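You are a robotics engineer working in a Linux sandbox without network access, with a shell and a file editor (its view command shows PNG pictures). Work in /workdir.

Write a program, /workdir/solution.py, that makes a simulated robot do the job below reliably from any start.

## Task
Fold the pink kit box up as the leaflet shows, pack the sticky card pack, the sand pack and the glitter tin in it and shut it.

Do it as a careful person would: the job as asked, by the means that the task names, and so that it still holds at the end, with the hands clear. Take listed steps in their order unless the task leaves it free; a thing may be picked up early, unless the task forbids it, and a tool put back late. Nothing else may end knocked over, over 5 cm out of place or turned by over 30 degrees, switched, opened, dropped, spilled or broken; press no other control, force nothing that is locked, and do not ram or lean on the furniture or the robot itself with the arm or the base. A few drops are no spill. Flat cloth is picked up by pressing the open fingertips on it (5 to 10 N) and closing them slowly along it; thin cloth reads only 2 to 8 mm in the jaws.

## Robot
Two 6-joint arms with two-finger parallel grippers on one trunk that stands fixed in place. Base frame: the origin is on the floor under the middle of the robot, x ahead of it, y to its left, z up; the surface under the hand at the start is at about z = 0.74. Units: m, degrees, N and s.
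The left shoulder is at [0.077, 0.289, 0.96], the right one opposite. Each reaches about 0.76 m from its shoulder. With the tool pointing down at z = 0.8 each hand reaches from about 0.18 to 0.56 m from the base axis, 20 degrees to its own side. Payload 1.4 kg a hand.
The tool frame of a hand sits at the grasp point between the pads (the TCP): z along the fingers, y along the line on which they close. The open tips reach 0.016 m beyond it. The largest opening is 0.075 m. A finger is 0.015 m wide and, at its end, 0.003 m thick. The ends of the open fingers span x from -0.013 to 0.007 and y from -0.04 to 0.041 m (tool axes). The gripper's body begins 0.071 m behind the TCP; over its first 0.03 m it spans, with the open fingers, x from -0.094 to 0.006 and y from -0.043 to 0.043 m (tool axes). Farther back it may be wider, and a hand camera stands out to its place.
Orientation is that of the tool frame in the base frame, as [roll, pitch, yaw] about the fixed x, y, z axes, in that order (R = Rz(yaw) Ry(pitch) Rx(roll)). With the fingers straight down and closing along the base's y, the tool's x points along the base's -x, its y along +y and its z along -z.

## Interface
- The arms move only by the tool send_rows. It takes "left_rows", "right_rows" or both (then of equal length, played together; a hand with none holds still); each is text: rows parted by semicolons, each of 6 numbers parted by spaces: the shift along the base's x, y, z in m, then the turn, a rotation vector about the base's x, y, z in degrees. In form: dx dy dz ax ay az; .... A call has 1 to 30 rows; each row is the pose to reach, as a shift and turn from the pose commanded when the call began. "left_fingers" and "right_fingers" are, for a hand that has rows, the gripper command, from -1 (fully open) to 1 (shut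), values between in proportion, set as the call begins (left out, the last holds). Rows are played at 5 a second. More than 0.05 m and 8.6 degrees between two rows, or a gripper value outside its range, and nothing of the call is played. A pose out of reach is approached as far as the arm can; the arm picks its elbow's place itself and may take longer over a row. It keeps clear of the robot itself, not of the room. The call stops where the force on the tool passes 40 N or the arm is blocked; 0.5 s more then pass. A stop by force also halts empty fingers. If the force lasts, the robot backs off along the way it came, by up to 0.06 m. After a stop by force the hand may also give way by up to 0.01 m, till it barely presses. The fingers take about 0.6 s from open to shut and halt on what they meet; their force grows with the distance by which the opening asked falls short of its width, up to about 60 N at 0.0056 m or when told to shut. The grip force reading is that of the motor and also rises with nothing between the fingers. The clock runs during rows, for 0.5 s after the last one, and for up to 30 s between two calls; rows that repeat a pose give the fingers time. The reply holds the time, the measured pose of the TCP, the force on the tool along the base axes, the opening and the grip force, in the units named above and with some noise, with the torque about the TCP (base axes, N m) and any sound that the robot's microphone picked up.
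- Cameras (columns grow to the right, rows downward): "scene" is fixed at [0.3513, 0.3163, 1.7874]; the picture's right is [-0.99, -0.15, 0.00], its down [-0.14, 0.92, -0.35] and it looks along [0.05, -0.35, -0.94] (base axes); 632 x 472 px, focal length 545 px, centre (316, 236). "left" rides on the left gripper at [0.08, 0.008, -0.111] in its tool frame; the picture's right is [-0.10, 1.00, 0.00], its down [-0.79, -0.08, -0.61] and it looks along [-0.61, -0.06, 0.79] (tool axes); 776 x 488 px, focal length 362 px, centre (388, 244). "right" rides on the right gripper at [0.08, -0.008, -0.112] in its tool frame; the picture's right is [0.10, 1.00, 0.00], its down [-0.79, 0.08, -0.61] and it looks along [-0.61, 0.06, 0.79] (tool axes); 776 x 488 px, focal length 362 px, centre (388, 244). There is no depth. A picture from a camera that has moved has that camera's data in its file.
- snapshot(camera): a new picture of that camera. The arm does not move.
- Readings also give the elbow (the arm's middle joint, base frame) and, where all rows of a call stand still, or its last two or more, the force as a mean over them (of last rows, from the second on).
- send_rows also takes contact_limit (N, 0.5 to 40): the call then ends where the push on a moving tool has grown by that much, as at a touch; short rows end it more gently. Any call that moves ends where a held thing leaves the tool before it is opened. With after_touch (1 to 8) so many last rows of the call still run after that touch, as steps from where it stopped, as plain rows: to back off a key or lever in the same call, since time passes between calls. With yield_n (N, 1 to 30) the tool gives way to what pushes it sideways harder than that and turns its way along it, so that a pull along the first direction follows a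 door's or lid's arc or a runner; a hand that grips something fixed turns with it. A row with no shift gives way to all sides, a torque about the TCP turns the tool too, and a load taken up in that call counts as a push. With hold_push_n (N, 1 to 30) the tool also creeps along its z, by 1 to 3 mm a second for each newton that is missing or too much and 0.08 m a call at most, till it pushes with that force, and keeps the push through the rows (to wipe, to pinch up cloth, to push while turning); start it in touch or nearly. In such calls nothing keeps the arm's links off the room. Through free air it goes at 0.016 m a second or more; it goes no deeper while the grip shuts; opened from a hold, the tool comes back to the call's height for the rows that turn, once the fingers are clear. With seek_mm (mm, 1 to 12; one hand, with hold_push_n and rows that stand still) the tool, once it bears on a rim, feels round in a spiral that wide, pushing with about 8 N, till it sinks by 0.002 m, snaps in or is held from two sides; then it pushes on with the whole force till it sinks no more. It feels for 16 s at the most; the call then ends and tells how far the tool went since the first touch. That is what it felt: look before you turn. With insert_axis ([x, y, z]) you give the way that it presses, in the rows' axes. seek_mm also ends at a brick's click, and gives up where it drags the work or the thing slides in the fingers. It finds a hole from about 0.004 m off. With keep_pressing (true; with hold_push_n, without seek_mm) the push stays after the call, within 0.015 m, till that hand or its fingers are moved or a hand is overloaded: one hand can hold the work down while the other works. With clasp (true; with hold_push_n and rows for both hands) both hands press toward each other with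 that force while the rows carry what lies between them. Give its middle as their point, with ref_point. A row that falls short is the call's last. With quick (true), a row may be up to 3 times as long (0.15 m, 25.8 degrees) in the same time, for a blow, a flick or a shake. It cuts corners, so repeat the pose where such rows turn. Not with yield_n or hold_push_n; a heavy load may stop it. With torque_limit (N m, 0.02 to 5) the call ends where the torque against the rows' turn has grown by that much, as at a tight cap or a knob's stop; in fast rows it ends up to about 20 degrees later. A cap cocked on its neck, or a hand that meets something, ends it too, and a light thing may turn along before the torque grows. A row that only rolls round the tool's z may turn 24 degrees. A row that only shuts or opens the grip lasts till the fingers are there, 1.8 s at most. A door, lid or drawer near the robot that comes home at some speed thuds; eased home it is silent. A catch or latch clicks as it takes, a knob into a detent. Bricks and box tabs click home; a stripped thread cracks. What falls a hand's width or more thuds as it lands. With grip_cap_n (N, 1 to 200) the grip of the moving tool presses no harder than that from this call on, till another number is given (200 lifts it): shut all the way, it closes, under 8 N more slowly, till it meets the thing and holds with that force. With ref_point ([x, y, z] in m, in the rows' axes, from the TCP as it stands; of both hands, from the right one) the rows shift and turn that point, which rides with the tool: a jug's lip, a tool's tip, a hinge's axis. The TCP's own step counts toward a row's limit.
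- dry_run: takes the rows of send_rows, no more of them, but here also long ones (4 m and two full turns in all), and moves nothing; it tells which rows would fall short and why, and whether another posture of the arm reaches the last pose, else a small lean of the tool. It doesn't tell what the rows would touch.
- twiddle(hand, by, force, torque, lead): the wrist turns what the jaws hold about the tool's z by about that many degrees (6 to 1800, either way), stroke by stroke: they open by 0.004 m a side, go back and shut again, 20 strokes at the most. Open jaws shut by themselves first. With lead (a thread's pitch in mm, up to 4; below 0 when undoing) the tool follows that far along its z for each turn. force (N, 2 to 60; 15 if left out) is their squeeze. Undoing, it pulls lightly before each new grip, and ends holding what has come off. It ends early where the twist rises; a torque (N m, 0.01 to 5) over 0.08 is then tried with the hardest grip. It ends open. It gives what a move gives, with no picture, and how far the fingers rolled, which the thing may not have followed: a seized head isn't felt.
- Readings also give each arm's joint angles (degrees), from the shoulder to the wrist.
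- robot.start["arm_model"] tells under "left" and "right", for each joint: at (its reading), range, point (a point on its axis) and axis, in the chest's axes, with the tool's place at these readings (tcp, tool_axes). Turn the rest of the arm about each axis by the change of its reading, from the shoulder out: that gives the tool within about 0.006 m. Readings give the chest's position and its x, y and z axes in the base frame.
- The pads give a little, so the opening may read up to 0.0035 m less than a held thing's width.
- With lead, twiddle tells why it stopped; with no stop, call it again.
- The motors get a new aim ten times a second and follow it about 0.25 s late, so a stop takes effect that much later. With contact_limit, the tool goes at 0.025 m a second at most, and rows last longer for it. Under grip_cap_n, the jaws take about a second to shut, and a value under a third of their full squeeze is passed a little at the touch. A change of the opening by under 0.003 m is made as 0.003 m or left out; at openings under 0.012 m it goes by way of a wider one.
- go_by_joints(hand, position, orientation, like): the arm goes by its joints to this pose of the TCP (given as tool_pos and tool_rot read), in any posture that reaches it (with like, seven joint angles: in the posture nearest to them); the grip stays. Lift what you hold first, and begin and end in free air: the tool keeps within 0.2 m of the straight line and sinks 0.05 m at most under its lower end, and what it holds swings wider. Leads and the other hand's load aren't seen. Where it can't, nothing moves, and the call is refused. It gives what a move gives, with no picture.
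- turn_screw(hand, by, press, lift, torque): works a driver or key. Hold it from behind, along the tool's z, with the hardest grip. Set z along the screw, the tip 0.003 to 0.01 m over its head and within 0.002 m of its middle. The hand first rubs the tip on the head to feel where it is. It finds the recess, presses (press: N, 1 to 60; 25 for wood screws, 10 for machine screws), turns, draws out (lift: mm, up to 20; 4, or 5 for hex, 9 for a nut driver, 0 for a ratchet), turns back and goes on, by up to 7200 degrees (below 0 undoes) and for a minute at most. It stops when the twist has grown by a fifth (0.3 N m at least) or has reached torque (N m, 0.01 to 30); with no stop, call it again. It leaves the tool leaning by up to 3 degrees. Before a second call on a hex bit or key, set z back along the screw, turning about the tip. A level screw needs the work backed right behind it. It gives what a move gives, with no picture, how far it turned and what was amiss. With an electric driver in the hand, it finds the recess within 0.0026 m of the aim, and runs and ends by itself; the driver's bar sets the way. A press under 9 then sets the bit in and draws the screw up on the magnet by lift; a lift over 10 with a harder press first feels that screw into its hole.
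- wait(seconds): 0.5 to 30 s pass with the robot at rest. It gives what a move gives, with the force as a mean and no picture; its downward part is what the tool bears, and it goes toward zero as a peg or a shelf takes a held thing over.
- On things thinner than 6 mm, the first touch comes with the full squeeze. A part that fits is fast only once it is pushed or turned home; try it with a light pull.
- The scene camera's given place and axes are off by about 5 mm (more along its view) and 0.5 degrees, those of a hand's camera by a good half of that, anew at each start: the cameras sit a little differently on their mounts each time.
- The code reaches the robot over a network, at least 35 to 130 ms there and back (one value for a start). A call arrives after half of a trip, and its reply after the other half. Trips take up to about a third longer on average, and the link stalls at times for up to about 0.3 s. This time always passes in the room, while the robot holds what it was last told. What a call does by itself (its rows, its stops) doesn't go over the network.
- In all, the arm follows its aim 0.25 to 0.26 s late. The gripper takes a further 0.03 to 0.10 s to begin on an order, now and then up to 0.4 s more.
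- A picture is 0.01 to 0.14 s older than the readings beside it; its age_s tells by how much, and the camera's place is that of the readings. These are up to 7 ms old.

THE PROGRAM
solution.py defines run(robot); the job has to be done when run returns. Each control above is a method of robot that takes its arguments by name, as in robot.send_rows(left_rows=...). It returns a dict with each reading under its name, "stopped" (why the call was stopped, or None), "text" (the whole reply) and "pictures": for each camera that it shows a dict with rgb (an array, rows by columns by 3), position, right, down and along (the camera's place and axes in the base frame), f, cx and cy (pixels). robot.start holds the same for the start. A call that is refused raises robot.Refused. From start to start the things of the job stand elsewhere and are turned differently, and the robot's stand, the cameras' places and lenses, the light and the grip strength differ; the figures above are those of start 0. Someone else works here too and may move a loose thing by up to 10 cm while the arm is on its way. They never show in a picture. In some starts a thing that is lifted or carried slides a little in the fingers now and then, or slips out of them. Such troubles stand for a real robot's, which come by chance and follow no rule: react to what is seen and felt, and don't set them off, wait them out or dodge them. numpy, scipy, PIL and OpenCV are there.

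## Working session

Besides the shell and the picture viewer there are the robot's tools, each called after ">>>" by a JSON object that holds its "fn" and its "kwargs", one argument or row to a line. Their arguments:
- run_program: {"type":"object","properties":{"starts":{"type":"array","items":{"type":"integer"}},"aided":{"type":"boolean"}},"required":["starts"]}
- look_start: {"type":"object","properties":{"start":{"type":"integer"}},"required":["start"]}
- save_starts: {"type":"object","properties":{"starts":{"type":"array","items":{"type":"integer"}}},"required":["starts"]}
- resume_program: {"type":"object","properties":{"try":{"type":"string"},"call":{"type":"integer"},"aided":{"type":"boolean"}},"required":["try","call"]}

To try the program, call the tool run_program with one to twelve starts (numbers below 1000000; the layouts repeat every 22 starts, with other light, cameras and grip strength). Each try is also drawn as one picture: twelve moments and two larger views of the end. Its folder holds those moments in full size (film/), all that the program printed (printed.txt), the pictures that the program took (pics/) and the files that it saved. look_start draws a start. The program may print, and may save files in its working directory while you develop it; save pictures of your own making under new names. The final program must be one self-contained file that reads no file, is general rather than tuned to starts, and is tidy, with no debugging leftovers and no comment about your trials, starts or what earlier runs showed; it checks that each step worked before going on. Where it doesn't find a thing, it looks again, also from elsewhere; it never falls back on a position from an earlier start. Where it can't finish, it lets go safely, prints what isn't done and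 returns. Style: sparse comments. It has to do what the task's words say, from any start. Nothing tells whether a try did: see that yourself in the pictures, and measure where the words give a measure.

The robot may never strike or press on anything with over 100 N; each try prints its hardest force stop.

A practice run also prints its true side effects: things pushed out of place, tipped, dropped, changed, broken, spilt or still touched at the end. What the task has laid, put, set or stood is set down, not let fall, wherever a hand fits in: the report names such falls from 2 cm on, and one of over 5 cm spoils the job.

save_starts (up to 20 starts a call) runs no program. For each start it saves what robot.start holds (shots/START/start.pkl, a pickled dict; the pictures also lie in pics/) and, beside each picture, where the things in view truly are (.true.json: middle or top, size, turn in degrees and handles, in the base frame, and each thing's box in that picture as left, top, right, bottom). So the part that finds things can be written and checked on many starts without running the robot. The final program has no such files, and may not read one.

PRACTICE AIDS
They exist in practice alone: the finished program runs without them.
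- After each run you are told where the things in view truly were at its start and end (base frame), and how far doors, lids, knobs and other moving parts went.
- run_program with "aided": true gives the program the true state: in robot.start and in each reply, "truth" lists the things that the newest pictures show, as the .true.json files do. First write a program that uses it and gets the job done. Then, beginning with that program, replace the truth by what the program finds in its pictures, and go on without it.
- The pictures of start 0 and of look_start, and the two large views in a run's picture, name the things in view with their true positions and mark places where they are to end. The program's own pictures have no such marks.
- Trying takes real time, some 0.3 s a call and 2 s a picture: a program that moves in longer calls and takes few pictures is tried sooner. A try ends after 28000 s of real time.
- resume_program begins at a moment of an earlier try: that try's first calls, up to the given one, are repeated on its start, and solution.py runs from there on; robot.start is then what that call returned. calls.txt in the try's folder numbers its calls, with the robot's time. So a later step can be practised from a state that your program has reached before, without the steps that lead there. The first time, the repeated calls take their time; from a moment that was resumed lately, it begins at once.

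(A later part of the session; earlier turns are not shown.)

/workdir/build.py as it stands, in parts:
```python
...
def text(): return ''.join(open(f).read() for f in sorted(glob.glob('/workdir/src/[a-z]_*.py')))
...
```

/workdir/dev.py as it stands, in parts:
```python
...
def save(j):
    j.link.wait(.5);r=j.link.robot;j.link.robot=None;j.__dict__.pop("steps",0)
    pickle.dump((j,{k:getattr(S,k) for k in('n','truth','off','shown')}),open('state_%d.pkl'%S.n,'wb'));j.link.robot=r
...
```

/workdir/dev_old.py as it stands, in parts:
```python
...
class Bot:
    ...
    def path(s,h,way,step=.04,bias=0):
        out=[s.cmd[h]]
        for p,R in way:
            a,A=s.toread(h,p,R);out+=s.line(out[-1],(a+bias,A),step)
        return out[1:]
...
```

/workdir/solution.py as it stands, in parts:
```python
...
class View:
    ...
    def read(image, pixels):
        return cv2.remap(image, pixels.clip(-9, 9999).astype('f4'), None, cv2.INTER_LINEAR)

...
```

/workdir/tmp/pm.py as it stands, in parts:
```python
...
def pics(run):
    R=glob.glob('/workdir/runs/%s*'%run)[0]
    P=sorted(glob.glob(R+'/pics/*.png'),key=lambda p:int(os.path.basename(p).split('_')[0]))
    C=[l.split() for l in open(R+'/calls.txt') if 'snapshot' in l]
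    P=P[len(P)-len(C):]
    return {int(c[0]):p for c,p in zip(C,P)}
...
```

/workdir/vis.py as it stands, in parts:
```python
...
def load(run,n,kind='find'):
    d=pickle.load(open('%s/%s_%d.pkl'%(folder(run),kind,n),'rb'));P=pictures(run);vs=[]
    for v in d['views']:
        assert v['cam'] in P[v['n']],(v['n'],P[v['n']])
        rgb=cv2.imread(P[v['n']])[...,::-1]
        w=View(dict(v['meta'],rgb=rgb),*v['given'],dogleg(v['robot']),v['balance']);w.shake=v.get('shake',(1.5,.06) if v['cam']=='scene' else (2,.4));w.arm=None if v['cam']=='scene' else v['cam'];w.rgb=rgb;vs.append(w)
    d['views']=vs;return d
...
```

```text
truly, at the start (base frame, m): pink kit box middle [0.395, -0.048, 0.741], turned 69.0 degrees; sticky card pack middle [0.284, -0.226, 0.748], turned 124.0 degrees; pink kit box inside top [0.393, -0.048, 0.743], turned 69.0 degrees; sand pack middle [0.308, 0.267, 0.749], turned -37.0 degrees; glitter tin middle [0.645, 0.271, 0.749], turned -159.0 degrees; pink kit box right back ear middle [0.346, 0.077, 0.741], turned to 0.0 degrees (shut 90.0, open 0.0); pink kit box left back ear middle [0.274, -0.107, 0.741], turned to 0.0 degrees (shut 90.0, open 0.0); pink kit box right lid wing middle [0.259, 0.1, 0.741], turned to 0.0 degrees (shut 90.0, open 0.0); pink kit box left lid wing middle [0.194, -0.065, 0.741], turned to 0.0 degrees (shut 90.0, open 0.0); pink kit box right side middle [0.431, 0.044, 0.741], turned to -0.0 degrees (shut 90.0, open 0.0); pink kit box back wall middle [0.31, -0.015, 0.741], turned to -0.0 degrees (shut 90.0, open 0.0); pink kit box lid middle [0.229, 0.017, 0.741], turned to -0.0 degrees (shut 90.0, open 0.0); pink kit box left side middle [0.359, -0.141, 0.741], turned to -0.0 degrees (shut 90.0, open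 0.0); pink kit box lid flap middle [0.153, 0.047, 0.741], turned to -0.0 degrees (shut 90.0, open 0.0); pink kit box right front ear middle [0.519, 0.009, 0.741], turned to -0.0 degrees (shut 90.0, open 0.0); pink kit box left front ear middle [0.447, -0.175, 0.741], turned to -0.0 degrees (shut 90.0, open 0.0)
truly, at the end (base frame, m): pink kit box inside top [0.41, -0.008, 0.743], turned -179.0 degrees; pink kit box wall top middle [0.409, 0.06, 0.787], turned to 79.6 degrees (shut 90.0, open 0.0); pink kit box back wall middle [0.412, -0.075, 0.764], turned to 89.9 degrees (shut 90.0, open 0.0); pink kit box front wall middle [0.409, 0.063, 0.764], turned to 89.5 degrees (shut 90.0, open 0.0); pink kit box inner wall middle [0.409, 0.056, 0.766], turned to 99.3 degrees (shut 90.0, open 0.0); pink kit box lid flap middle [0.41, 0.053, 0.764], turned to 88.2 degrees (shut 90.0, open 0.0); pink kit box lid middle [0.411, -0.011, 0.784], turned to 92.0 degrees (shut 90.0, open 0.0); pink kit box right lid wing middle [0.338, -0.01, 0.767], turned to 87.6 degrees (shut 90.0, open 0.0); pink kit box right side middle [0.334, -0.007, 0.764], turned to 89.4 degrees (shut 90.0, open 0.0); pink kit box left side middle [0.487, -0.005, 0.764], turned to 89.4 degrees (shut 90.0, open 0.0)
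truly, parts that move: pink kit box right back ear turns from 90 (shut) to 0 (open) degrees: 0 at the start, -32.7 to 163.5 on the way, 91.8 at the end; pink kit box left back ear turns from 90 (shut) to 0 (open) degrees: 0 at the start, -32.8 to 163.6 on the way, 92.5 at the end; pink kit box right lid wing turns from 90 (shut) to 0 (open) degrees: 0 at the start, 0 to 154.2 on the way, 87.6 at the end; pink kit box left lid wing turns from 90 (shut) to 0 (open) degrees: 0 at the start, 0 to 153.6 on the way, 87.6 at the end; pink kit box right side turns from 90 (shut) to 0 (open) degrees: -0 at the start, -0 to 149.7 on the way, 89.4 at the end; pink kit box back wall turns from 90 (shut) to 0 (open) degrees: -0 at the start, -0.8 to 90.6 on the way, 89.9 at the end; pink kit box lid turns from 90 (shut) to 0 (open) degrees: -0 at the start, -6.1 to 92 on the way, 92 at the end; pink kit box left side turns from 90 (shut) to 0 (open) degrees: -0 at the start, -0 to 149.7 on the way, 89.4 at the end
The box is folded, packed and shut.

start 143: the program ran to its end; ended at 1179 s after 789 calls; force stops 0; side effects: none; picture: runs/116_start143/film.png
truly, at the start (base frame, m): pink kit box middle [0.396, -0.165, 0.741], turned 69.0 degrees; sticky card pack middle [0.274, -0.375, 0.748], turned 80.0 degrees; pink kit box inside top [0.394, -0.164, 0.743], turned 69.0 degrees; sand pack middle [0.57, 0.288, 0.749], turned -148.0 degrees; glitter tin middle [0.389, 0.078, 0.749], turned -154.0 degrees; pink kit box left side middle [0.361, -0.257, 0.741], turned to -0.0 degrees (shut 90.0, open 0.0); pink kit box back wall middle [0.31, -0.132, 0.741], turned to -0.0 degrees (shut 90.0, open 0.0); pink kit box left back ear middle [0.276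, -0.225, 0.741], turned to 0.0 degrees (shut 90.0, open 0.0); pink kit box right lid wing middle [0.258, -0.017, 0.741], turned to 0.0 degrees (shut 90.0, open 0.0); pink kit box right back ear middle [0.346, -0.04, 0.741], turned to 0.0 degrees (shut 90.0, open 0.0); pink kit box front wall middle [0.482, -0.197, 0.741], turned to -0.0 degrees (shut 90.0, open 0.0); pink kit box left front ear middle [0.449, -0.291, 0.741], turned to -0.0 degrees (shut 90.0, open 0.0); pink kit box lid middle [0.229, -0.101, 0.741], turned to -0.0 degrees (shut 90.0, open 0.0); pink kit box left lid wing middle [0.195, -0.183, 0.741], turned to 0.0 degrees (shut 90.0, open 0.0); pink kit box right side middle [0.431, -0.072, 0.741], turned to -0.0 degrees (shut 90.0, open 0.0); pink kit box wall top middle [0.506, -0.207, 0.741], turned to -0.0 degrees (shut 90.0, open 0.0)
truly, at the end (base frame, m): pink kit box middle [0.408, -0.014, 0.741], turned 179.0 degrees; pink kit box inside top [0.408, -0.016, 0.743], turned 179.0 degrees; pink kit box back wall middle [0.407, -0.083, 0.764], turned to 89.6 degrees (shut 90.0, open 0.0); pink kit box wall top middle [0.408, 0.052, 0.787], turned to 78.2 degrees (shut 90.0, open 0.0); pink kit box front wall middle [0.408, 0.055, 0.764], turned to 89.5 degrees (shut 90.0, open 0.0); pink kit box inner wall middle [0.408, 0.048, 0.766], turned to 100.7 degrees (shut 90.0, open 0.0); pink kit box lid flap middle [0.408, 0.044, 0.763], turned to 87.5 degrees (shut 90.0, open 0.0); pink kit box lid middle [0.408, -0.019, 0.784], turned to 92.7 degrees (shut 90.0, open 0.0); pink kit box right lid wing middle [0.335, -0.017, 0.767], turned to 87.6 degrees (shut 90.0, open 0.0); pink kit box right side middle [0.331, -0.013, 0.764], turned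 to 89.5 degrees (shut 90.0, open 0.0); pink kit box left side middle [0.484, -0.015, 0.764], turned to 89.4 degrees (shut 90.0, open 0.0)
truly, parts that move: pink kit box left side turns from 90 (shut) to 0 (open) degrees: -0 at the start, -0 to 149.5 on the way, 89.4 at the end; pink kit box back wall turns from 90 (shut) to 0 (open) degrees: -0 at the start, -0.9 to 90.6 on the way, 89.6 at the end; pink kit box left back ear turns from 90 (shut) to 0 (open) degrees: 0 at the start, -31.6 to 158.1 on the way, 90.6 at the end; pink kit box right lid wing turns from 90 (shut) to 0 (open) degrees: 0 at the start, 0 to 153.4 on the way, 87.6 at the end; pink kit box right back ear turns from 90 (shut) to 0 (open) degrees: 0 at the start, -30.2 to 162.7 on the way, 92.5 at the end; pink kit box front wall turns from 90 (shut) to 0 (open) degrees: -0 at the start, -0 to 90.8 on the way, 89.5 at the end; pink kit box left front ear turns from 90 (shut) to 0 (open) degrees: -0 at the start, -31 to 151.3 on the way, 89.6 at the end; pink kit box lid turns from 90 (shut) to 0 (open) degrees: -0 at the start, -2.5 to 92.7 on the way, 92.7 at the end
Trouble: a pose is out of the left hand's reach
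The box is folded, packed and shut.

start 144: the program ran to its end; ended at 1154 s after 758 calls; force stops 0; side effects: none; picture: runs/116_start144/film.png
truly, at the start (base frame, m): pink kit box middle [0.45, -0.124, 0.741], turned -113.0 degrees; sticky card pack middle [0.282, -0.307, 0.748], turned -76.0 degrees; pink kit box inside top [0.451, -0.125, 0.743], turned -113.0 degrees; sand pack middle [0.43, 0.083, 0.749], turned -114.0 degrees; glitter tin middle [0.268, 0.012, 0.749], turned 13.0 degrees; pink kit box right front ear middle [0.324, -0.178, 0.741], turned to -0.0 degrees (shut 90.0, open 0.0); pink kit box right side middle [0.411, -0.216, 0.741], turned to -0.0 degrees (shut 90.0, open 0.0); pink kit box inner wall middle [0.318, -0.068, 0.741], turned to 0.0 degrees (shut 90.0, open 0.0); pink kit box left front ear middle [0.402, 0.004, 0.741], turned to -0.0 degrees (shut 90.0, open 0.0); pink kit box wall top middle [0.342, -0.078, 0.741], turned to -0.0 degrees (shut 90.0, open 0.0); pink kit box front wall middle [0.366, -0.088, 0.741], turned to -0.0 degrees (shut 90.0, open 0.0); pink kit box right back ear middle [0.495, -0.251, 0.741], turned to 0.0 degrees (shut 90.0, open 0.0); pink kit box left side middle [0.489, -0.033, 0.741], turned to -0.0 degrees (shut 90.0, open 0.0); pink kit box back wall middle [0.534, -0.16, 0.741], turned to -0.0 degrees (shut 90.0, open 0.0); pink kit box right lid wing middle [0.581, -0.277, 0.741], turned to 0.0 degrees (shut 90.0, open 0.0); pink kit box lid middle [0.614, -0.195, 0.741], turned to -0.0 degrees (shut 90.0, open 0.0)
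truly, at the end (base frame, m): pink kit box inside top [0.411, -0.012, 0.743], turned -179.0 degrees; pink kit box back wall middle [0.412, -0.08, 0.764], turned to 87.6 degrees (shut 90.0, open 0.0); pink kit box wall top middle [0.409, 0.056, 0.787], turned to 80.8 degrees (shut 90.0, open 0.0); pink kit box front wall middle [0.409, 0.059, 0.764], turned to 89.4 degrees (shut 90.0, open 0.0); pink kit box inner wall middle [0.409, 0.052, 0.765], turned to 98.1 degrees (shut 90.0, open 0.0); pink kit box right lid wing middle [0.338, -0.016, 0.767], turned to 87.7 degrees (shut 90.0, open 0.0); pink kit box lid middle [0.411, -0.017, 0.784], turned to 94.3 degrees (shut 90.0, open 0.0); pink kit box right side middle [0.334, -0.012, 0.764], turned to 89.5 degrees (shut 90.0, open 0.0); pink kit box left side middle [0.487, -0.008, 0.764], turned to 89.5 degrees (shut 90.0, open 0.0)
truly, parts that move: pink kit box right front ear turns from 90 (shut) to 0 (open) degrees: -0 at the start, -31.3 to 159 on the way, 89.6 at the end; pink kit box right side turns from 90 (shut) to 0 (open) degrees: -0 at the start, -0 to 149.5 on the way, 89.5 at the end; pink kit box inner wall turns from 90 (shut) to 0 (open) degrees: 0 at the start, 0 to 105 on the way, 98.1 at the end; pink kit box left front ear turns from 90 (shut) to 0 (open) degrees: -0 at the start, -33.2 to 152.8 on the way, 89.6 at the end; pink kit box wall top turns from 90 (shut) to 0 (open) degrees: -0 at the start, -0 to 94.1 on the way, 80.8 at the end; pink kit box front wall turns from 90 (shut) to 0 (open) degrees: -0 at the start, -0.7 to 90.7 on the way, 89.4 at the end; pink kit box right back ear turns from 90 (shut) to 0 (open) degrees: 0 at the start, -31.9 to 163.2 on the way, 89.8 at the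 end; pink kit box left side turns from 90 (shut) to 0 (open) degrees: -0 at the start, -0 to 150 on the way, 89.5 at the end
Trouble: the glitter tin has gone from its place
The box is folded, packed and shut.

start 145: the program ran to its end; ended at 1140 s after 763 calls; force stops 0; side effects: none; picture: runs/116_start145/film.png
truly, at the start (base frame, m): pink kit box middle [0.397, -0.122, 0.741], turned 29.0 degrees; sticky card pack middle [0.344, -0.379, 0.748], turned -118.0 degrees; pink kit box inside top [0.397, -0.12, 0.743], turned 29.0 degrees; sand pack middle [0.558, 0.171, 0.749], turned 156.0 degrees; glitter tin middle [0.424, 0.172, 0.749], turned 86.0 degrees; pink kit box left front ear middle [0.357, -0.253, 0.741], turned to -0.0 degrees (shut 90.0, open 0.0); pink kit box lid middle [0.31, 0.034, 0.741], turned to -0.0 degrees (shut 90.0, open 0.0); pink kit box lid flap middle [0.27, 0.105, 0.741], turned to 0.0 degrees (shut 90.0, open 0.0); pink kit box left lid wing middle [0.231, -0.008, 0.741], turned to 0.0 degrees (shut 90.0, open 0.0); pink kit box left side middle [0.311, -0.17, 0.741], turned to -0.0 degrees (shut 90.0, open 0.0); pink kit box front wall middle [0.442, -0.202, 0.741], turned to -0.0 degrees (shut 90.0, open 0.0); pink kit box wall top middle [0.455, -0.224, 0.741], turned to -0.0 degrees (shut 90.0, open 0.0); pink kit box back wall middle [0.353, -0.042, 0.741], turned to -0.0 degrees (shut 90.0, open 0.0); pink kit box right lid wing middle [0.386, 0.08, 0.741], turned to 0.0 degrees (shut 90.0, open 0.0); pink kit box inner wall middle [0.468, -0.247, 0.741], turned to 0.0 degrees (shut 90.0, open 0.0); pink kit box left back ear middle [0.267, -0.091, 0.741], turned to 0.0 degrees (shut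 90.0, open 0.0)
truly, at the end (base frame, m): pink kit box inside top [0.42, -0.014, 0.743], turned 179.0 degrees; pink kit box back wall middle [0.418, -0.082, 0.764], turned to 87.3 degrees (shut 90.0, open 0.0); pink kit box wall top middle [0.421, 0.054, 0.787], turned to 83.8 degrees (shut 90.0, open 0.0); pink kit box front wall middle [0.421, 0.057, 0.764], turned to 89.4 degrees (shut 90.0, open 0.0); pink kit box inner wall middle [0.421, 0.05, 0.765], turned to 95.3 degrees (shut 90.0, open 0.0); pink kit box lid flap middle [0.421, 0.045, 0.766], turned to 85.6 degrees (shut 90.0, open 0.0); pink kit box lid middle [0.42, -0.019, 0.785], turned to 94.0 degrees (shut 90.0, open 0.0); pink kit box right lid wing middle [0.347, -0.015, 0.768], turned to 87.6 degrees (shut 90.0, open 0.0); pink kit box right side middle [0.343, -0.01, 0.764], turned to 89.5 degrees (shut 90.0, open 0.0); pink kit box left side middle [0.497, -0.014, 0.764], turned to 89.4 degrees (shut 90.0, open 0.0)
truly, parts that move: pink kit box left front ear turns from 90 (shut) to 0 (open) degrees: -0 at the start, -34 to 156 on the way, 89.6 at the end; pink kit box lid turns from 90 (shut) to 0 (open) degrees: -0 at the start, -2.6 to 94 on the way, 94 at the end; pink kit box lid flap turns from 90 (shut) to 0 (open) degrees: 0 at the start, -14.5 to 122.5 on the way, 85.6 at the end; pink kit box left lid wing turns from 90 (shut) to 0 (open) degrees: 0 at the start, 0 to 154 on the way, 87.5 at the end; pink kit box left side turns from 90 (shut) to 0 (open) degrees: -0 at the start, -0 to 150.2 on the way, 89.4 at the end; pink kit box front wall turns from 90 (shut) to 0 (open) degrees: -0 at the start, -0 to 90.7 on the way, 89.4 at the end; pink kit box wall top turns from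 90 (shut) to 0 (open) degrees: -0 at the start, -0 to 94.6 on the way, 83.8 at the end; pink kit box back wall turns from 90 (shut) to 0 (open) degrees: -0 at the start, -0.9 to 90.6 on the way, 87.3 at the end
The box is folded, packed and shut.

start 146: the program ran to its end; ended at 984 s after 705 calls; force stops 0; side effects: none; picture: runs/116_start146/film.png
truly, at the start (base frame, m): pink kit box middle [0.481, 0.011, 0.741], turned -132.0 degrees; sticky card pack middle [0.416, -0.276, 0.748], turned -107.0 degrees; pink kit box inside top [0.482, 0.01, 0.743], turned -132.0 degrees; sand pack middle [0.563, 0.223, 0.749], turned -113.0 degrees; glitter tin middle [0.612, 0.354, 0.749], turned 155.0 degrees; pink kit box right front ear middle [0.344, 0.001, 0.741], turned to -0.0 degrees (shut 90.0, open 0.0); pink kit box right side middle [0.414, -0.063, 0.741], turned to -0.0 degrees (shut 90.0, open 0.0); pink kit box front wall middle [0.413, 0.072, 0.741], turned to -0.0 degrees (shut 90.0, open 0.0); pink kit box wall top middle [0.393, 0.09, 0.741], turned to -0.0 degrees (shut 90.0, open 0.0); pink kit box inner wall middle [0.374, 0.107, 0.741], turned to 0.0 degrees (shut 90.0, open 0.0); pink kit box right back ear middle [0.482, -0.124, 0.741], turned to 0.0 degrees (shut 90.0, open 0.0); pink kit box back wall middle [0.549, -0.051, 0.741], turned to -0.0 degrees (shut 90.0, open 0.0); pink kit box right lid wing middle [0.556, -0.176, 0.741], turned to 0.0 degrees (shut 90.0, open 0.0); pink kit box left front ear middle [0.477, 0.148, 0.741], turned to -0.0 degrees (shut 90.0, open 0.0); pink kit box left side middle [0.547, 0.085, 0.741], turned to -0.0 degrees (shut 90.0, open 0.0); pink kit box lid middle [0.613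, -0.108, 0.741], turned to 0.0 degrees (shut 90.0, open 0.0)
truly, at the end (base frame, m): pink kit box middle [0.416, -0.015, 0.741], turned 180.0 degrees; pink kit box inside top [0.416, -0.017, 0.743], turned 180.0 degrees; pink kit box back wall middle [0.416, -0.085, 0.764], turned to 87.0 degrees (shut 90.0, open 0.0); pink kit box wall top middle [0.416, 0.051, 0.787], turned to 79.8 degrees (shut 90.0, open 0.0); pink kit box front wall middle [0.416, 0.054, 0.764], turned to 89.4 degrees (shut 90.0, open 0.0); pink kit box inner wall middle [0.416, 0.047, 0.765], turned to 99.1 degrees (shut 90.0, open 0.0); pink kit box lid flap middle [0.416, 0.043, 0.771], turned to 87.7 degrees (shut 90.0, open 0.0); pink kit box lid middle [0.416, -0.022, 0.788], turned to 91.6 degrees (shut 90.0, open 0.0); pink kit box right lid wing middle [0.343, -0.019, 0.771], turned to 87.5 degrees (shut 90.0, open 0.0); pink kit box right side middle [0.339, -0.015, 0.764], turned to 89.4 degrees (shut 90.0, open 0.0); pink kit box left side middle [0.493, -0.015, 0.764], turned to 89.4 degrees (shut 90.0, open 0.0)
truly, parts that move: pink kit box right front ear turns from 90 (shut) to 0 (open) degrees: -0 at the start, -30.7 to 156.8 on the way, 89.7 at the end; pink kit box right side turns from 90 (shut) to 0 (open) degrees: -0 at the start, -0 to 149.4 on the way, 89.4 at the end; pink kit box front wall turns from 90 (shut) to 0 (open) degrees: -0 at the start, -0 to 90.7 on the way, 89.4 at the end; pink kit box wall top turns from 90 (shut) to 0 (open) degrees: -0 at the start, -0 to 93.4 on the way, 79.8 at the end; pink kit box inner wall turns from 90 (shut) to 0 (open) degrees: 0 at the start, 0 to 110 on the way, 99.1 at the end; pink kit box right back ear turns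 from 90 (shut) to 0 (open) degrees: 0 at the start, -31.2 to 161 on the way, 89.3 at the end; pink kit box back wall turns from 90 (shut) to 0 (open) degrees: -0 at the start, -0.8 to 90.6 on the way, 87 at the end; pink kit box right lid wing turns from 90 (shut) to 0 (open) degrees: 0 at the start, 0 to 153.9 on the way, 87.5 at the end
The box is folded, packed and shut.

start 147: the program ran to its end; ended at 1017 s after 737 calls; force stops 0; side effects: none; picture: runs/116_start147/film.png
truly, at the start (base frame, m): pink kit box middle [0.498, 0.073, 0.741], turned 99.0 degrees; sticky card pack middle [0.549, -0.206, 0.748], turned -167.0 degrees; pink kit box inside top [0.496, 0.072, 0.743], turned 99.0 degrees; sand pack middle [0.506, 0.365, 0.749], turned -17.0 degrees; glitter tin middle [0.461, 0.267, 0.749], turned 92.0 degrees; pink kit box left lid wing middle [0.333, -0.044, 0.741], turned to 0.0 degrees (shut 90.0, open 0.0); pink kit box lid flap middle [0.241, 0.032, 0.741], turned to -0.0 degrees (shut 90.0, open 0.0); pink kit box lid middle [0.322, 0.045, 0.741], turned to 0.0 degrees (shut 90.0, open 0.0); pink kit box right lid wing middle [0.305, 0.132, 0.741], turned to 0.0 degrees (shut 90.0, open 0.0); pink kit box right back ear middle [0.393, 0.156, 0.741], turned to 0.0 degrees (shut 90.0, open 0.0); pink kit box left back ear middle [0.424, -0.039, 0.741], turned to 0.0 degrees (shut 90.0, open 0.0); pink kit box back wall middle [0.407, 0.058, 0.741], turned to -0.0 degrees (shut 90.0, open 0.0); pink kit box right side middle [0.482, 0.171, 0.741], turned to -0.0 degrees (shut 90.0, open 0.0); pink kit box left side middle [0.514, -0.025, 0.741], turned to -0.0 degrees (shut 90.0, open 0.0); pink kit box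 right front ear middle [0.576, 0.185, 0.741], turned to -0.0 degrees (shut 90.0, open 0.0); pink kit box front wall middle [0.589, 0.087, 0.741], turned to -0.0 degrees (shut 90.0, open 0.0)
truly, at the end (base frame, m): pink kit box inside top [0.413, -0.021, 0.743], turned 180.0 degrees; pink kit box back wall middle [0.413, -0.089, 0.764], turned to 87.3 degrees (shut 90.0, open 0.0); pink kit box wall top middle [0.413, 0.047, 0.787], turned to 80.3 degrees (shut 90.0, open 0.0); pink kit box front wall middle [0.413, 0.05, 0.764], turned to 89.4 degrees (shut 90.0, open 0.0); pink kit box inner wall middle [0.413, 0.043, 0.765], turned to 98.7 degrees (shut 90.0, open 0.0); pink kit box lid flap middle [0.413, 0.039, 0.764], turned to 85.0 degrees (shut 90.0, open 0.0); pink kit box right lid wing middle [0.34, -0.023, 0.767], turned to 87.6 degrees (shut 90.0, open 0.0); pink kit box lid middle [0.413, -0.026, 0.784], turned to 94.7 degrees (shut 90.0, open 0.0); pink kit box right side middle [0.336, -0.019, 0.764], turned to 89.5 degrees (shut 90.0, open 0.0); pink kit box left side middle [0.49, -0.019, 0.764], turned to 89.5 degrees (shut 90.0, open 0.0)
truly, parts that move: pink kit box left lid wing turns from 90 (shut) to 0 (open) degrees: 0 at the start, 0 to 154.7 on the way, 87.7 at the end; pink kit box lid flap turns from 90 (shut) to 0 (open) degrees: -0 at the start, -16.6 to 122.4 on the way, 85 at the end; pink kit box lid turns from 90 (shut) to 0 (open) degrees: 0 at the start, -1.5 to 94.7 on the way, 94.7 at the end; pink kit box right lid wing turns from 90 (shut) to 0 (open) degrees: 0 at the start, 0 to 153.9 on the way, 87.6 at the end; pink kit box right back ear turns from 90 (shut) to 0 (open) degrees: 0 at the start, -30.6 to 159.2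 on the way, 89.4 at the end; pink kit box left back ear turns from 90 (shut) to 0 (open) degrees: 0 at the start, -32.3 to 161.9 on the way, 89.7 at the end; pink kit box back wall turns from 90 (shut) to 0 (open) degrees: -0 at the start, -0.9 to 90.6 on the way, 87.3 at the end; pink kit box right side turns from 90 (shut) to 0 (open) degrees: -0 at the start, -0 to 149.2 on the way, 89.5 at the end
Trouble: the glitter tin has gone from its place
The box is folded, packed and shut.
```

```bash
cd /workdir && diff solution.py old/solution_116.py && echo same && wc -l solution.py && python3 -c "import ast;ast.parse(open('solution.py').read());print('parses')" && grep -n "open(\|pickle\|truth\|\.save(\|imwrite" solution.py | head; ls; cat tmp/pm.py; cat o.sh
```

```text
same
2358 solution.py
parses
1922:    def flap_open(self):
1967:        if self.flap_open():
__pycache__
blank.py
build.py
core.py
dev.py
dev_old.py
dev_v2.py
feas.py
film.py
kin.py
kit.py
mock.py
model.py
o.sh
old
pics
poses.py
r.sh
runs
shots
sm.py
solution.py
src
start0
steps.py
tmp
tools_m.py
vis.py
x.sh
import sys,glob,os,re
from PIL import Image
def pics(run):
    R=glob.glob('/workdir/runs/%s*'%run)[0]
    P=sorted(glob.glob(R+'/pics/*.png'),key=lambda p:int(os.path.basename(p).split('_')[0]))
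    C=[l.split() for l in open(R+'/calls.txt') if 'snapshot' in l]
    P=P[len(P)-len(C):]
    return {int(c[0]):p for c,p in zip(C,P)}
if __name__=='__main__':
    m=pics(sys.argv[1]);ns=[n for n in m if int(sys.argv[2])<=n<=int(sys.argv[3])]
    ims=[Image.open(m[n]).convert('RGB').resize((620,420)) for n in ns]
    W=Image.new('RGB',(620*3,420*((len(ims)+2)//3)))
    for k,i in enumerate(ims): W.paste(i,(620*(k%3),420*(k//3)))
    W.save('/workdir/tmp/pm.png');print([(n,os.path.basename(m[n])) for n in ns])
#!/bin/bash
# o.sh run-prefix [from-pattern] [width]
R=$(ls -d /workdir/runs/${1}* | tail -1); echo $R; sed -n "/${2:-.}/,\$p" $R/out.txt | cut -c1-${3:-220}; grep -A30 Traceback $R/printed.txt | tail -6
```

```bash
cd /workdir && find . -maxdepth 2 -type d -name "*116*" | sort | head -20; grep -n "#" solution.py | head -60
```

```text
./runs/110_start116
./runs/116_start136
./runs/116_start137
./runs/116_start138
./runs/116_start139
./runs/116_start140
./runs/116_start141
./runs/116_start142
./runs/116_start143
./runs/116_start144
./runs/116_start145
./runs/116_start146
./runs/116_start147
26:# An arm's errors: joint offsets, base shift, base tilt, link lengths, sag, camera shift, camera turn.
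438:            # A stop makes the measured pose the commanded one, for both hands.
482:# The blank, in mm: x across, y from the front wall to the lid, z from the middle of the card.
629:# The items: length, width, height, the height of their coloured side, and their print as colour patches.
1105:        # Both arms' errors, the scene camera's shift and turn, and the blank's pose.
1227:# The part of the table that the box may sweep, and the places for the work on it.
1443:# How the front wall may stand after a try: locked, sprung back from that, or only raised.
1706:        # As the joints turn back, their friction may lift the tip off the table.
2027:# Where the items wait, well clear of the table's edges, and their places in the box: x and y in mm, and their turn.
```

```bash
cd /workdir && ls runs/116_start136 runs/116_start136/film; ls runs/116_start136/pics | tail -12; for s in 136 137 138 139 140 141 142 143 144 145 146 147; do echo "== $s"; cat runs/116_start$s/printed.txt | cut -c1-200 | tail -8; done
```

```text
runs/116_start136:
calls.txt
film
film.png
pics
printed.txt
solution.py

runs/116_start136/film:
00_0s.png
01_78s.png
02_165s.png
03_261s.png
04_471s.png
05_567s.png
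06_708s.png
07_882s.png
08_961s.png
09_1016s.png
10_1095s.png
11_1126s.png
782_left.json
782_left.png
783_right.json
783_right.png
785_left.json
785_left.png
794_scene.json
794_scene.png
795_left.json
795_left.png
796_right.json
796_right.png
== 136
The box is folded, packed and shut.
== 137
The box is folded, packed and shut.
== 138
The box is folded, packed and shut.
== 139
The box is folded, packed and shut.
== 140
Trouble: the fingertip slid off the blank's edge
The box is folded, packed and shut.
== 141
The box is folded, packed and shut.
== 142
The box is folded, packed and shut.
== 143
Trouble: a pose is out of the left hand's reach
The box is folded, packed and shut.
== 144
Trouble: the glitter tin has gone from its place
The box is folded, packed and shut.
== 145
The box is folded, packed and shut.
== 146
The box is folded, packed and shut.
== 147
Trouble: the glitter tin has gone from its place
The box is folded, packed and shut.
```

```bash
cd /workdir && for s in 136 137 138 139 140 141 142 143 144 145 146 147; do cmp solution.py runs/116_start$s/solution.py; done; python3 - <<'E'
from PIL import Image
import glob
for s in (136,):
    for p in sorted(glob.glob(f'runs/116_start{s}/film/*.png')): print(p, Image.open(p).size)
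    print(Image.open(f'runs/116_start{s}/film.png').size)
E
grep -n "snapshot" runs/116_start136/calls.txt | tail -40 | cut -c1-100
```

```text
runs/116_start136/film/00_0s.png (640, 400)
runs/116_start136/film/01_78s.png (640, 400)
runs/116_start136/film/02_165s.png (640, 400)
runs/116_start136/film/03_261s.png (640, 400)
runs/116_start136/film/04_471s.png (640, 400)
runs/116_start136/film/05_567s.png (640, 400)
runs/116_start136/film/06_708s.png (640, 400)
runs/116_start136/film/07_882s.png (640, 400)
runs/116_start136/film/08_961s.png (640, 400)
runs/116_start136/film/09_1016s.png (640, 400)
runs/116_start136/film/10_1095s.png (640, 400)
runs/116_start136/film/11_1126s.png (640, 400)
(1280, 1000)
610:610 923.7 s snapshot
611:611 923.9 s snapshot
612:612 924.0 s snapshot
616:616 929.8 s snapshot
618:618 933.6 s snapshot
619:619 933.8 s snapshot
620:620 933.9 s snapshot
624:624 940.0 s snapshot
628:628 944.1 s snapshot
639:639 960.8 s snapshot
640:640 961.0 s snapshot
651:651 974.4 s snapshot
652:652 974.6 s snapshot
653:653 974.8 s snapshot
657:657 980.8 s snapshot
659:659 984.8 s snapshot
660:660 985.0 s snapshot
661:661 985.2 s snapshot
665:665 991.2 s snapshot
669:669 999.5 s snapshot
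680:680 1015.7 s snapshot
681:681 1015.8 s snapshot
692:692 1029.8 s snapshot
693:693 1030.0 s snapshot
694:694 1030.2 s snapshot
698:698 1035.8 s snapshot
700:700 1039.3 s snapshot
701:701 1039.4 s snapshot
702:702 1039.6 s snapshot
704:704 1044.0 s snapshot
711:711 1054.1 s snapshot
712:712 1054.3 s snapshot
718:718 1067.1 s snapshot
736:736 1095.1 s snapshot
737:737 1095.3 s snapshot
738:738 1095.5 s snapshot
740:740 1108.6 s snapshot
749:749 1125.5 s snapshot
750:750 1125.7 s snapshot
751:751 1125.8 s snapshot
```

View /workdir/runs/116_start146/film.png

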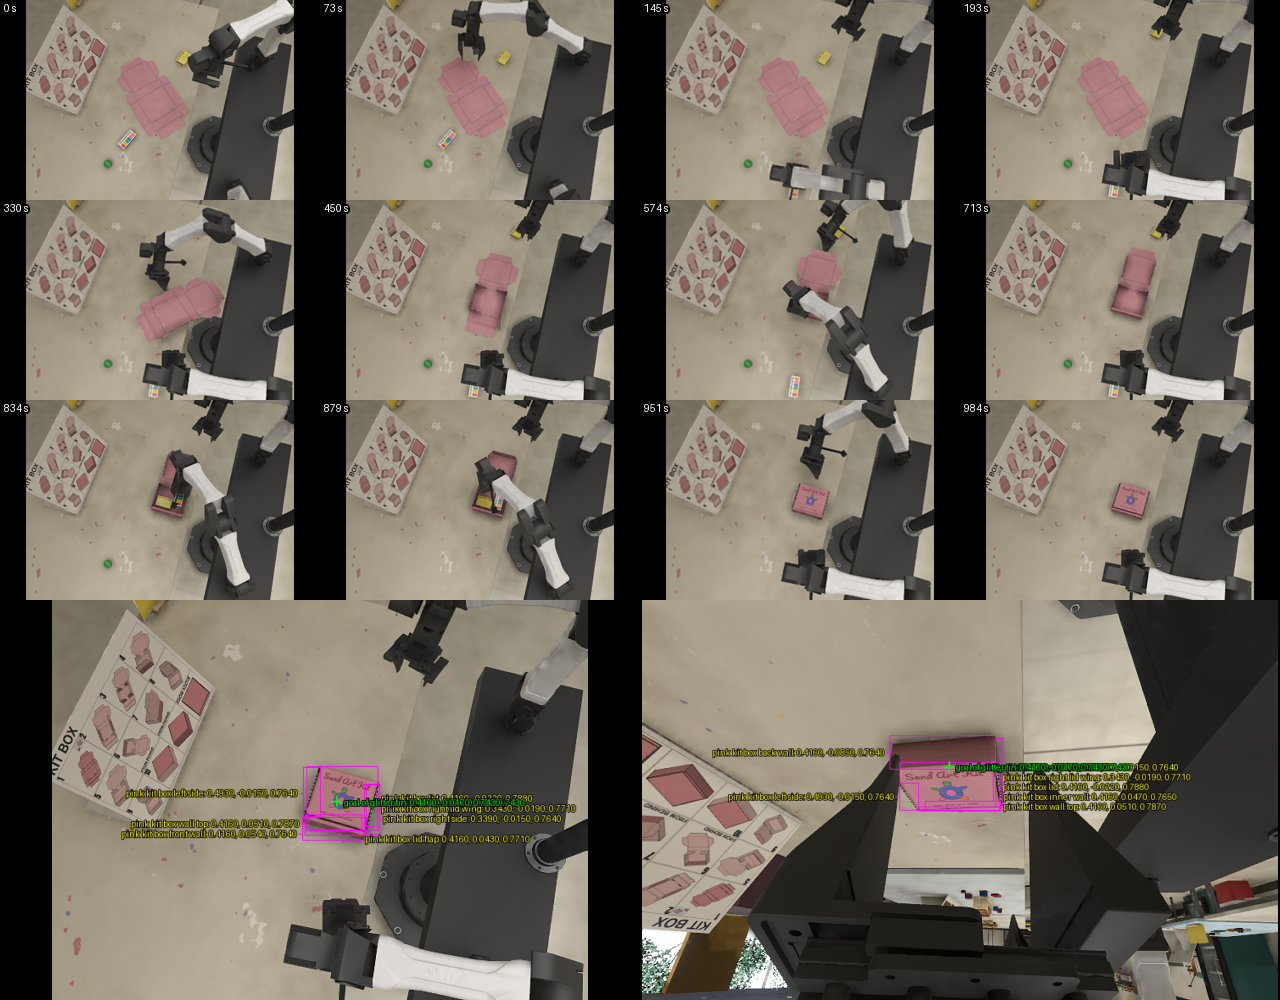

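```bash
cd /workdir && cat > tmp/final_check.py <<'E'
import sys,glob,os,json
sys.path.insert(0,'tmp')
from pm import pics
from PIL import Image, ImageDraw
import numpy as np, cv2
def crop(p,half=75,size=260):
    im=Image.open(p).convert('RGB');a=np.asarray(im).astype(int)
    j=json.load(open(p[:-4]+'.json')) if os.path.exists(p[:-4]+'.json') else None
    hsv=cv2.cvtColor(np.asarray(im),cv2.COLOR_RGB2HSV)
    m=(((hsv[...,0]>160)|(hsv[...,0]<4))&(hsv[...,1]>60)).astype(np.uint8)
    m=cv2.morphologyEx(m,cv2.MORPH_CLOSE,np.ones((5,5),np.uint8))
    n,l,st,c=cv2.connectedComponentsWithStats(m)
    k=1+np.argmax(st[1:,4]);x,y=c[k]
    return im.crop((int(x-half),int(y-half),int(x+half),int(y+half))).resize((size,size),Image.LANCZOS)
W=Image.new('RGB',(260*6,260*4))
for i,s in enumerate(range(136,148)):
    m=pics(f'116_start{s}')
    sc=[n for n in sorted(m) if 'scene' in m[n]]
    print(s,sc[-5:])
    k=int(sys.argv[1])
    for j,n in enumerate((sc[-k],sc[-1])):
        c=crop(m[n],60);ImageDraw.Draw(c).text((3,3),f'{s} call {n}',fill=(255,255,0))
        W.paste(c,(260*((i%3)*2+j),260*(i//3)))
W.save('tmp/final_check.png')
E
python3 tmp/final_check.py 3
```

```text
136 [681, 692, 700, 736, 749]
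137 [703, 714, 722, 758, 771]
138 [692, 703, 711, 748, 761]
139 [692, 702, 710, 746, 759]
140 [697, 708, 716, 752, 765]
141 [665, 676, 684, 720, 733]
142 [691, 702, 710, 746, 759]
143 [719, 730, 738, 774, 787]
144 [688, 699, 707, 743, 756]
145 [695, 704, 712, 748, 761]
146 [637, 646, 654, 690, 703]
147 [667, 678, 686, 722, 735]
```

View /workdir/tmp/final_check.png

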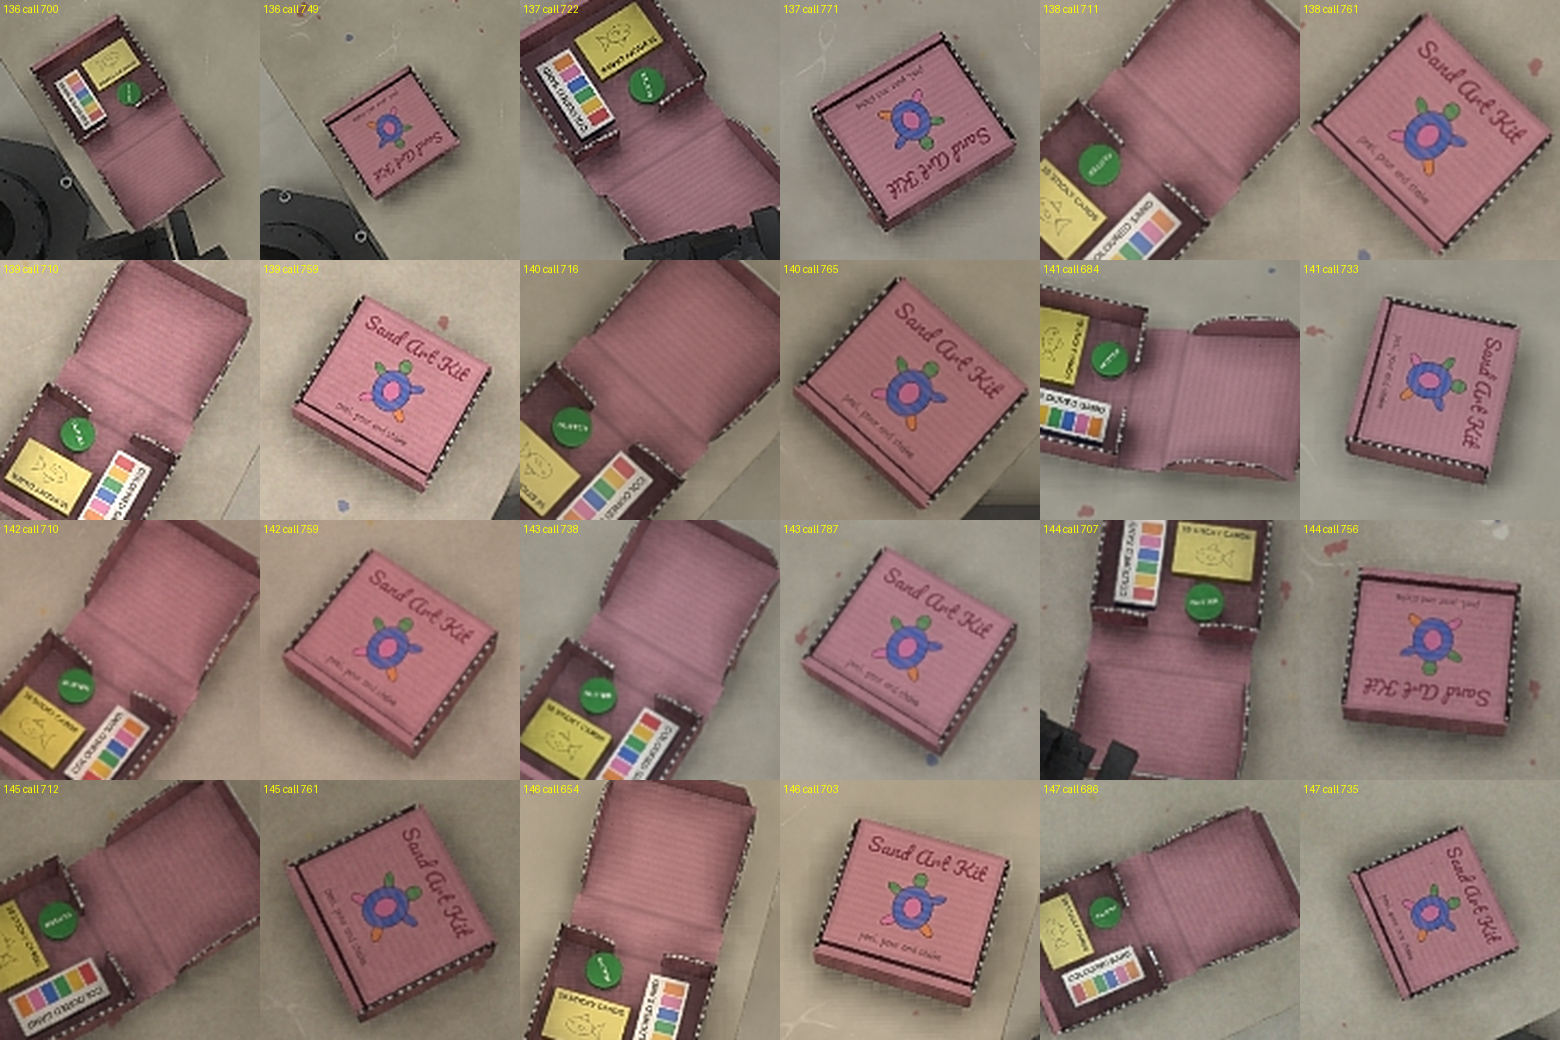

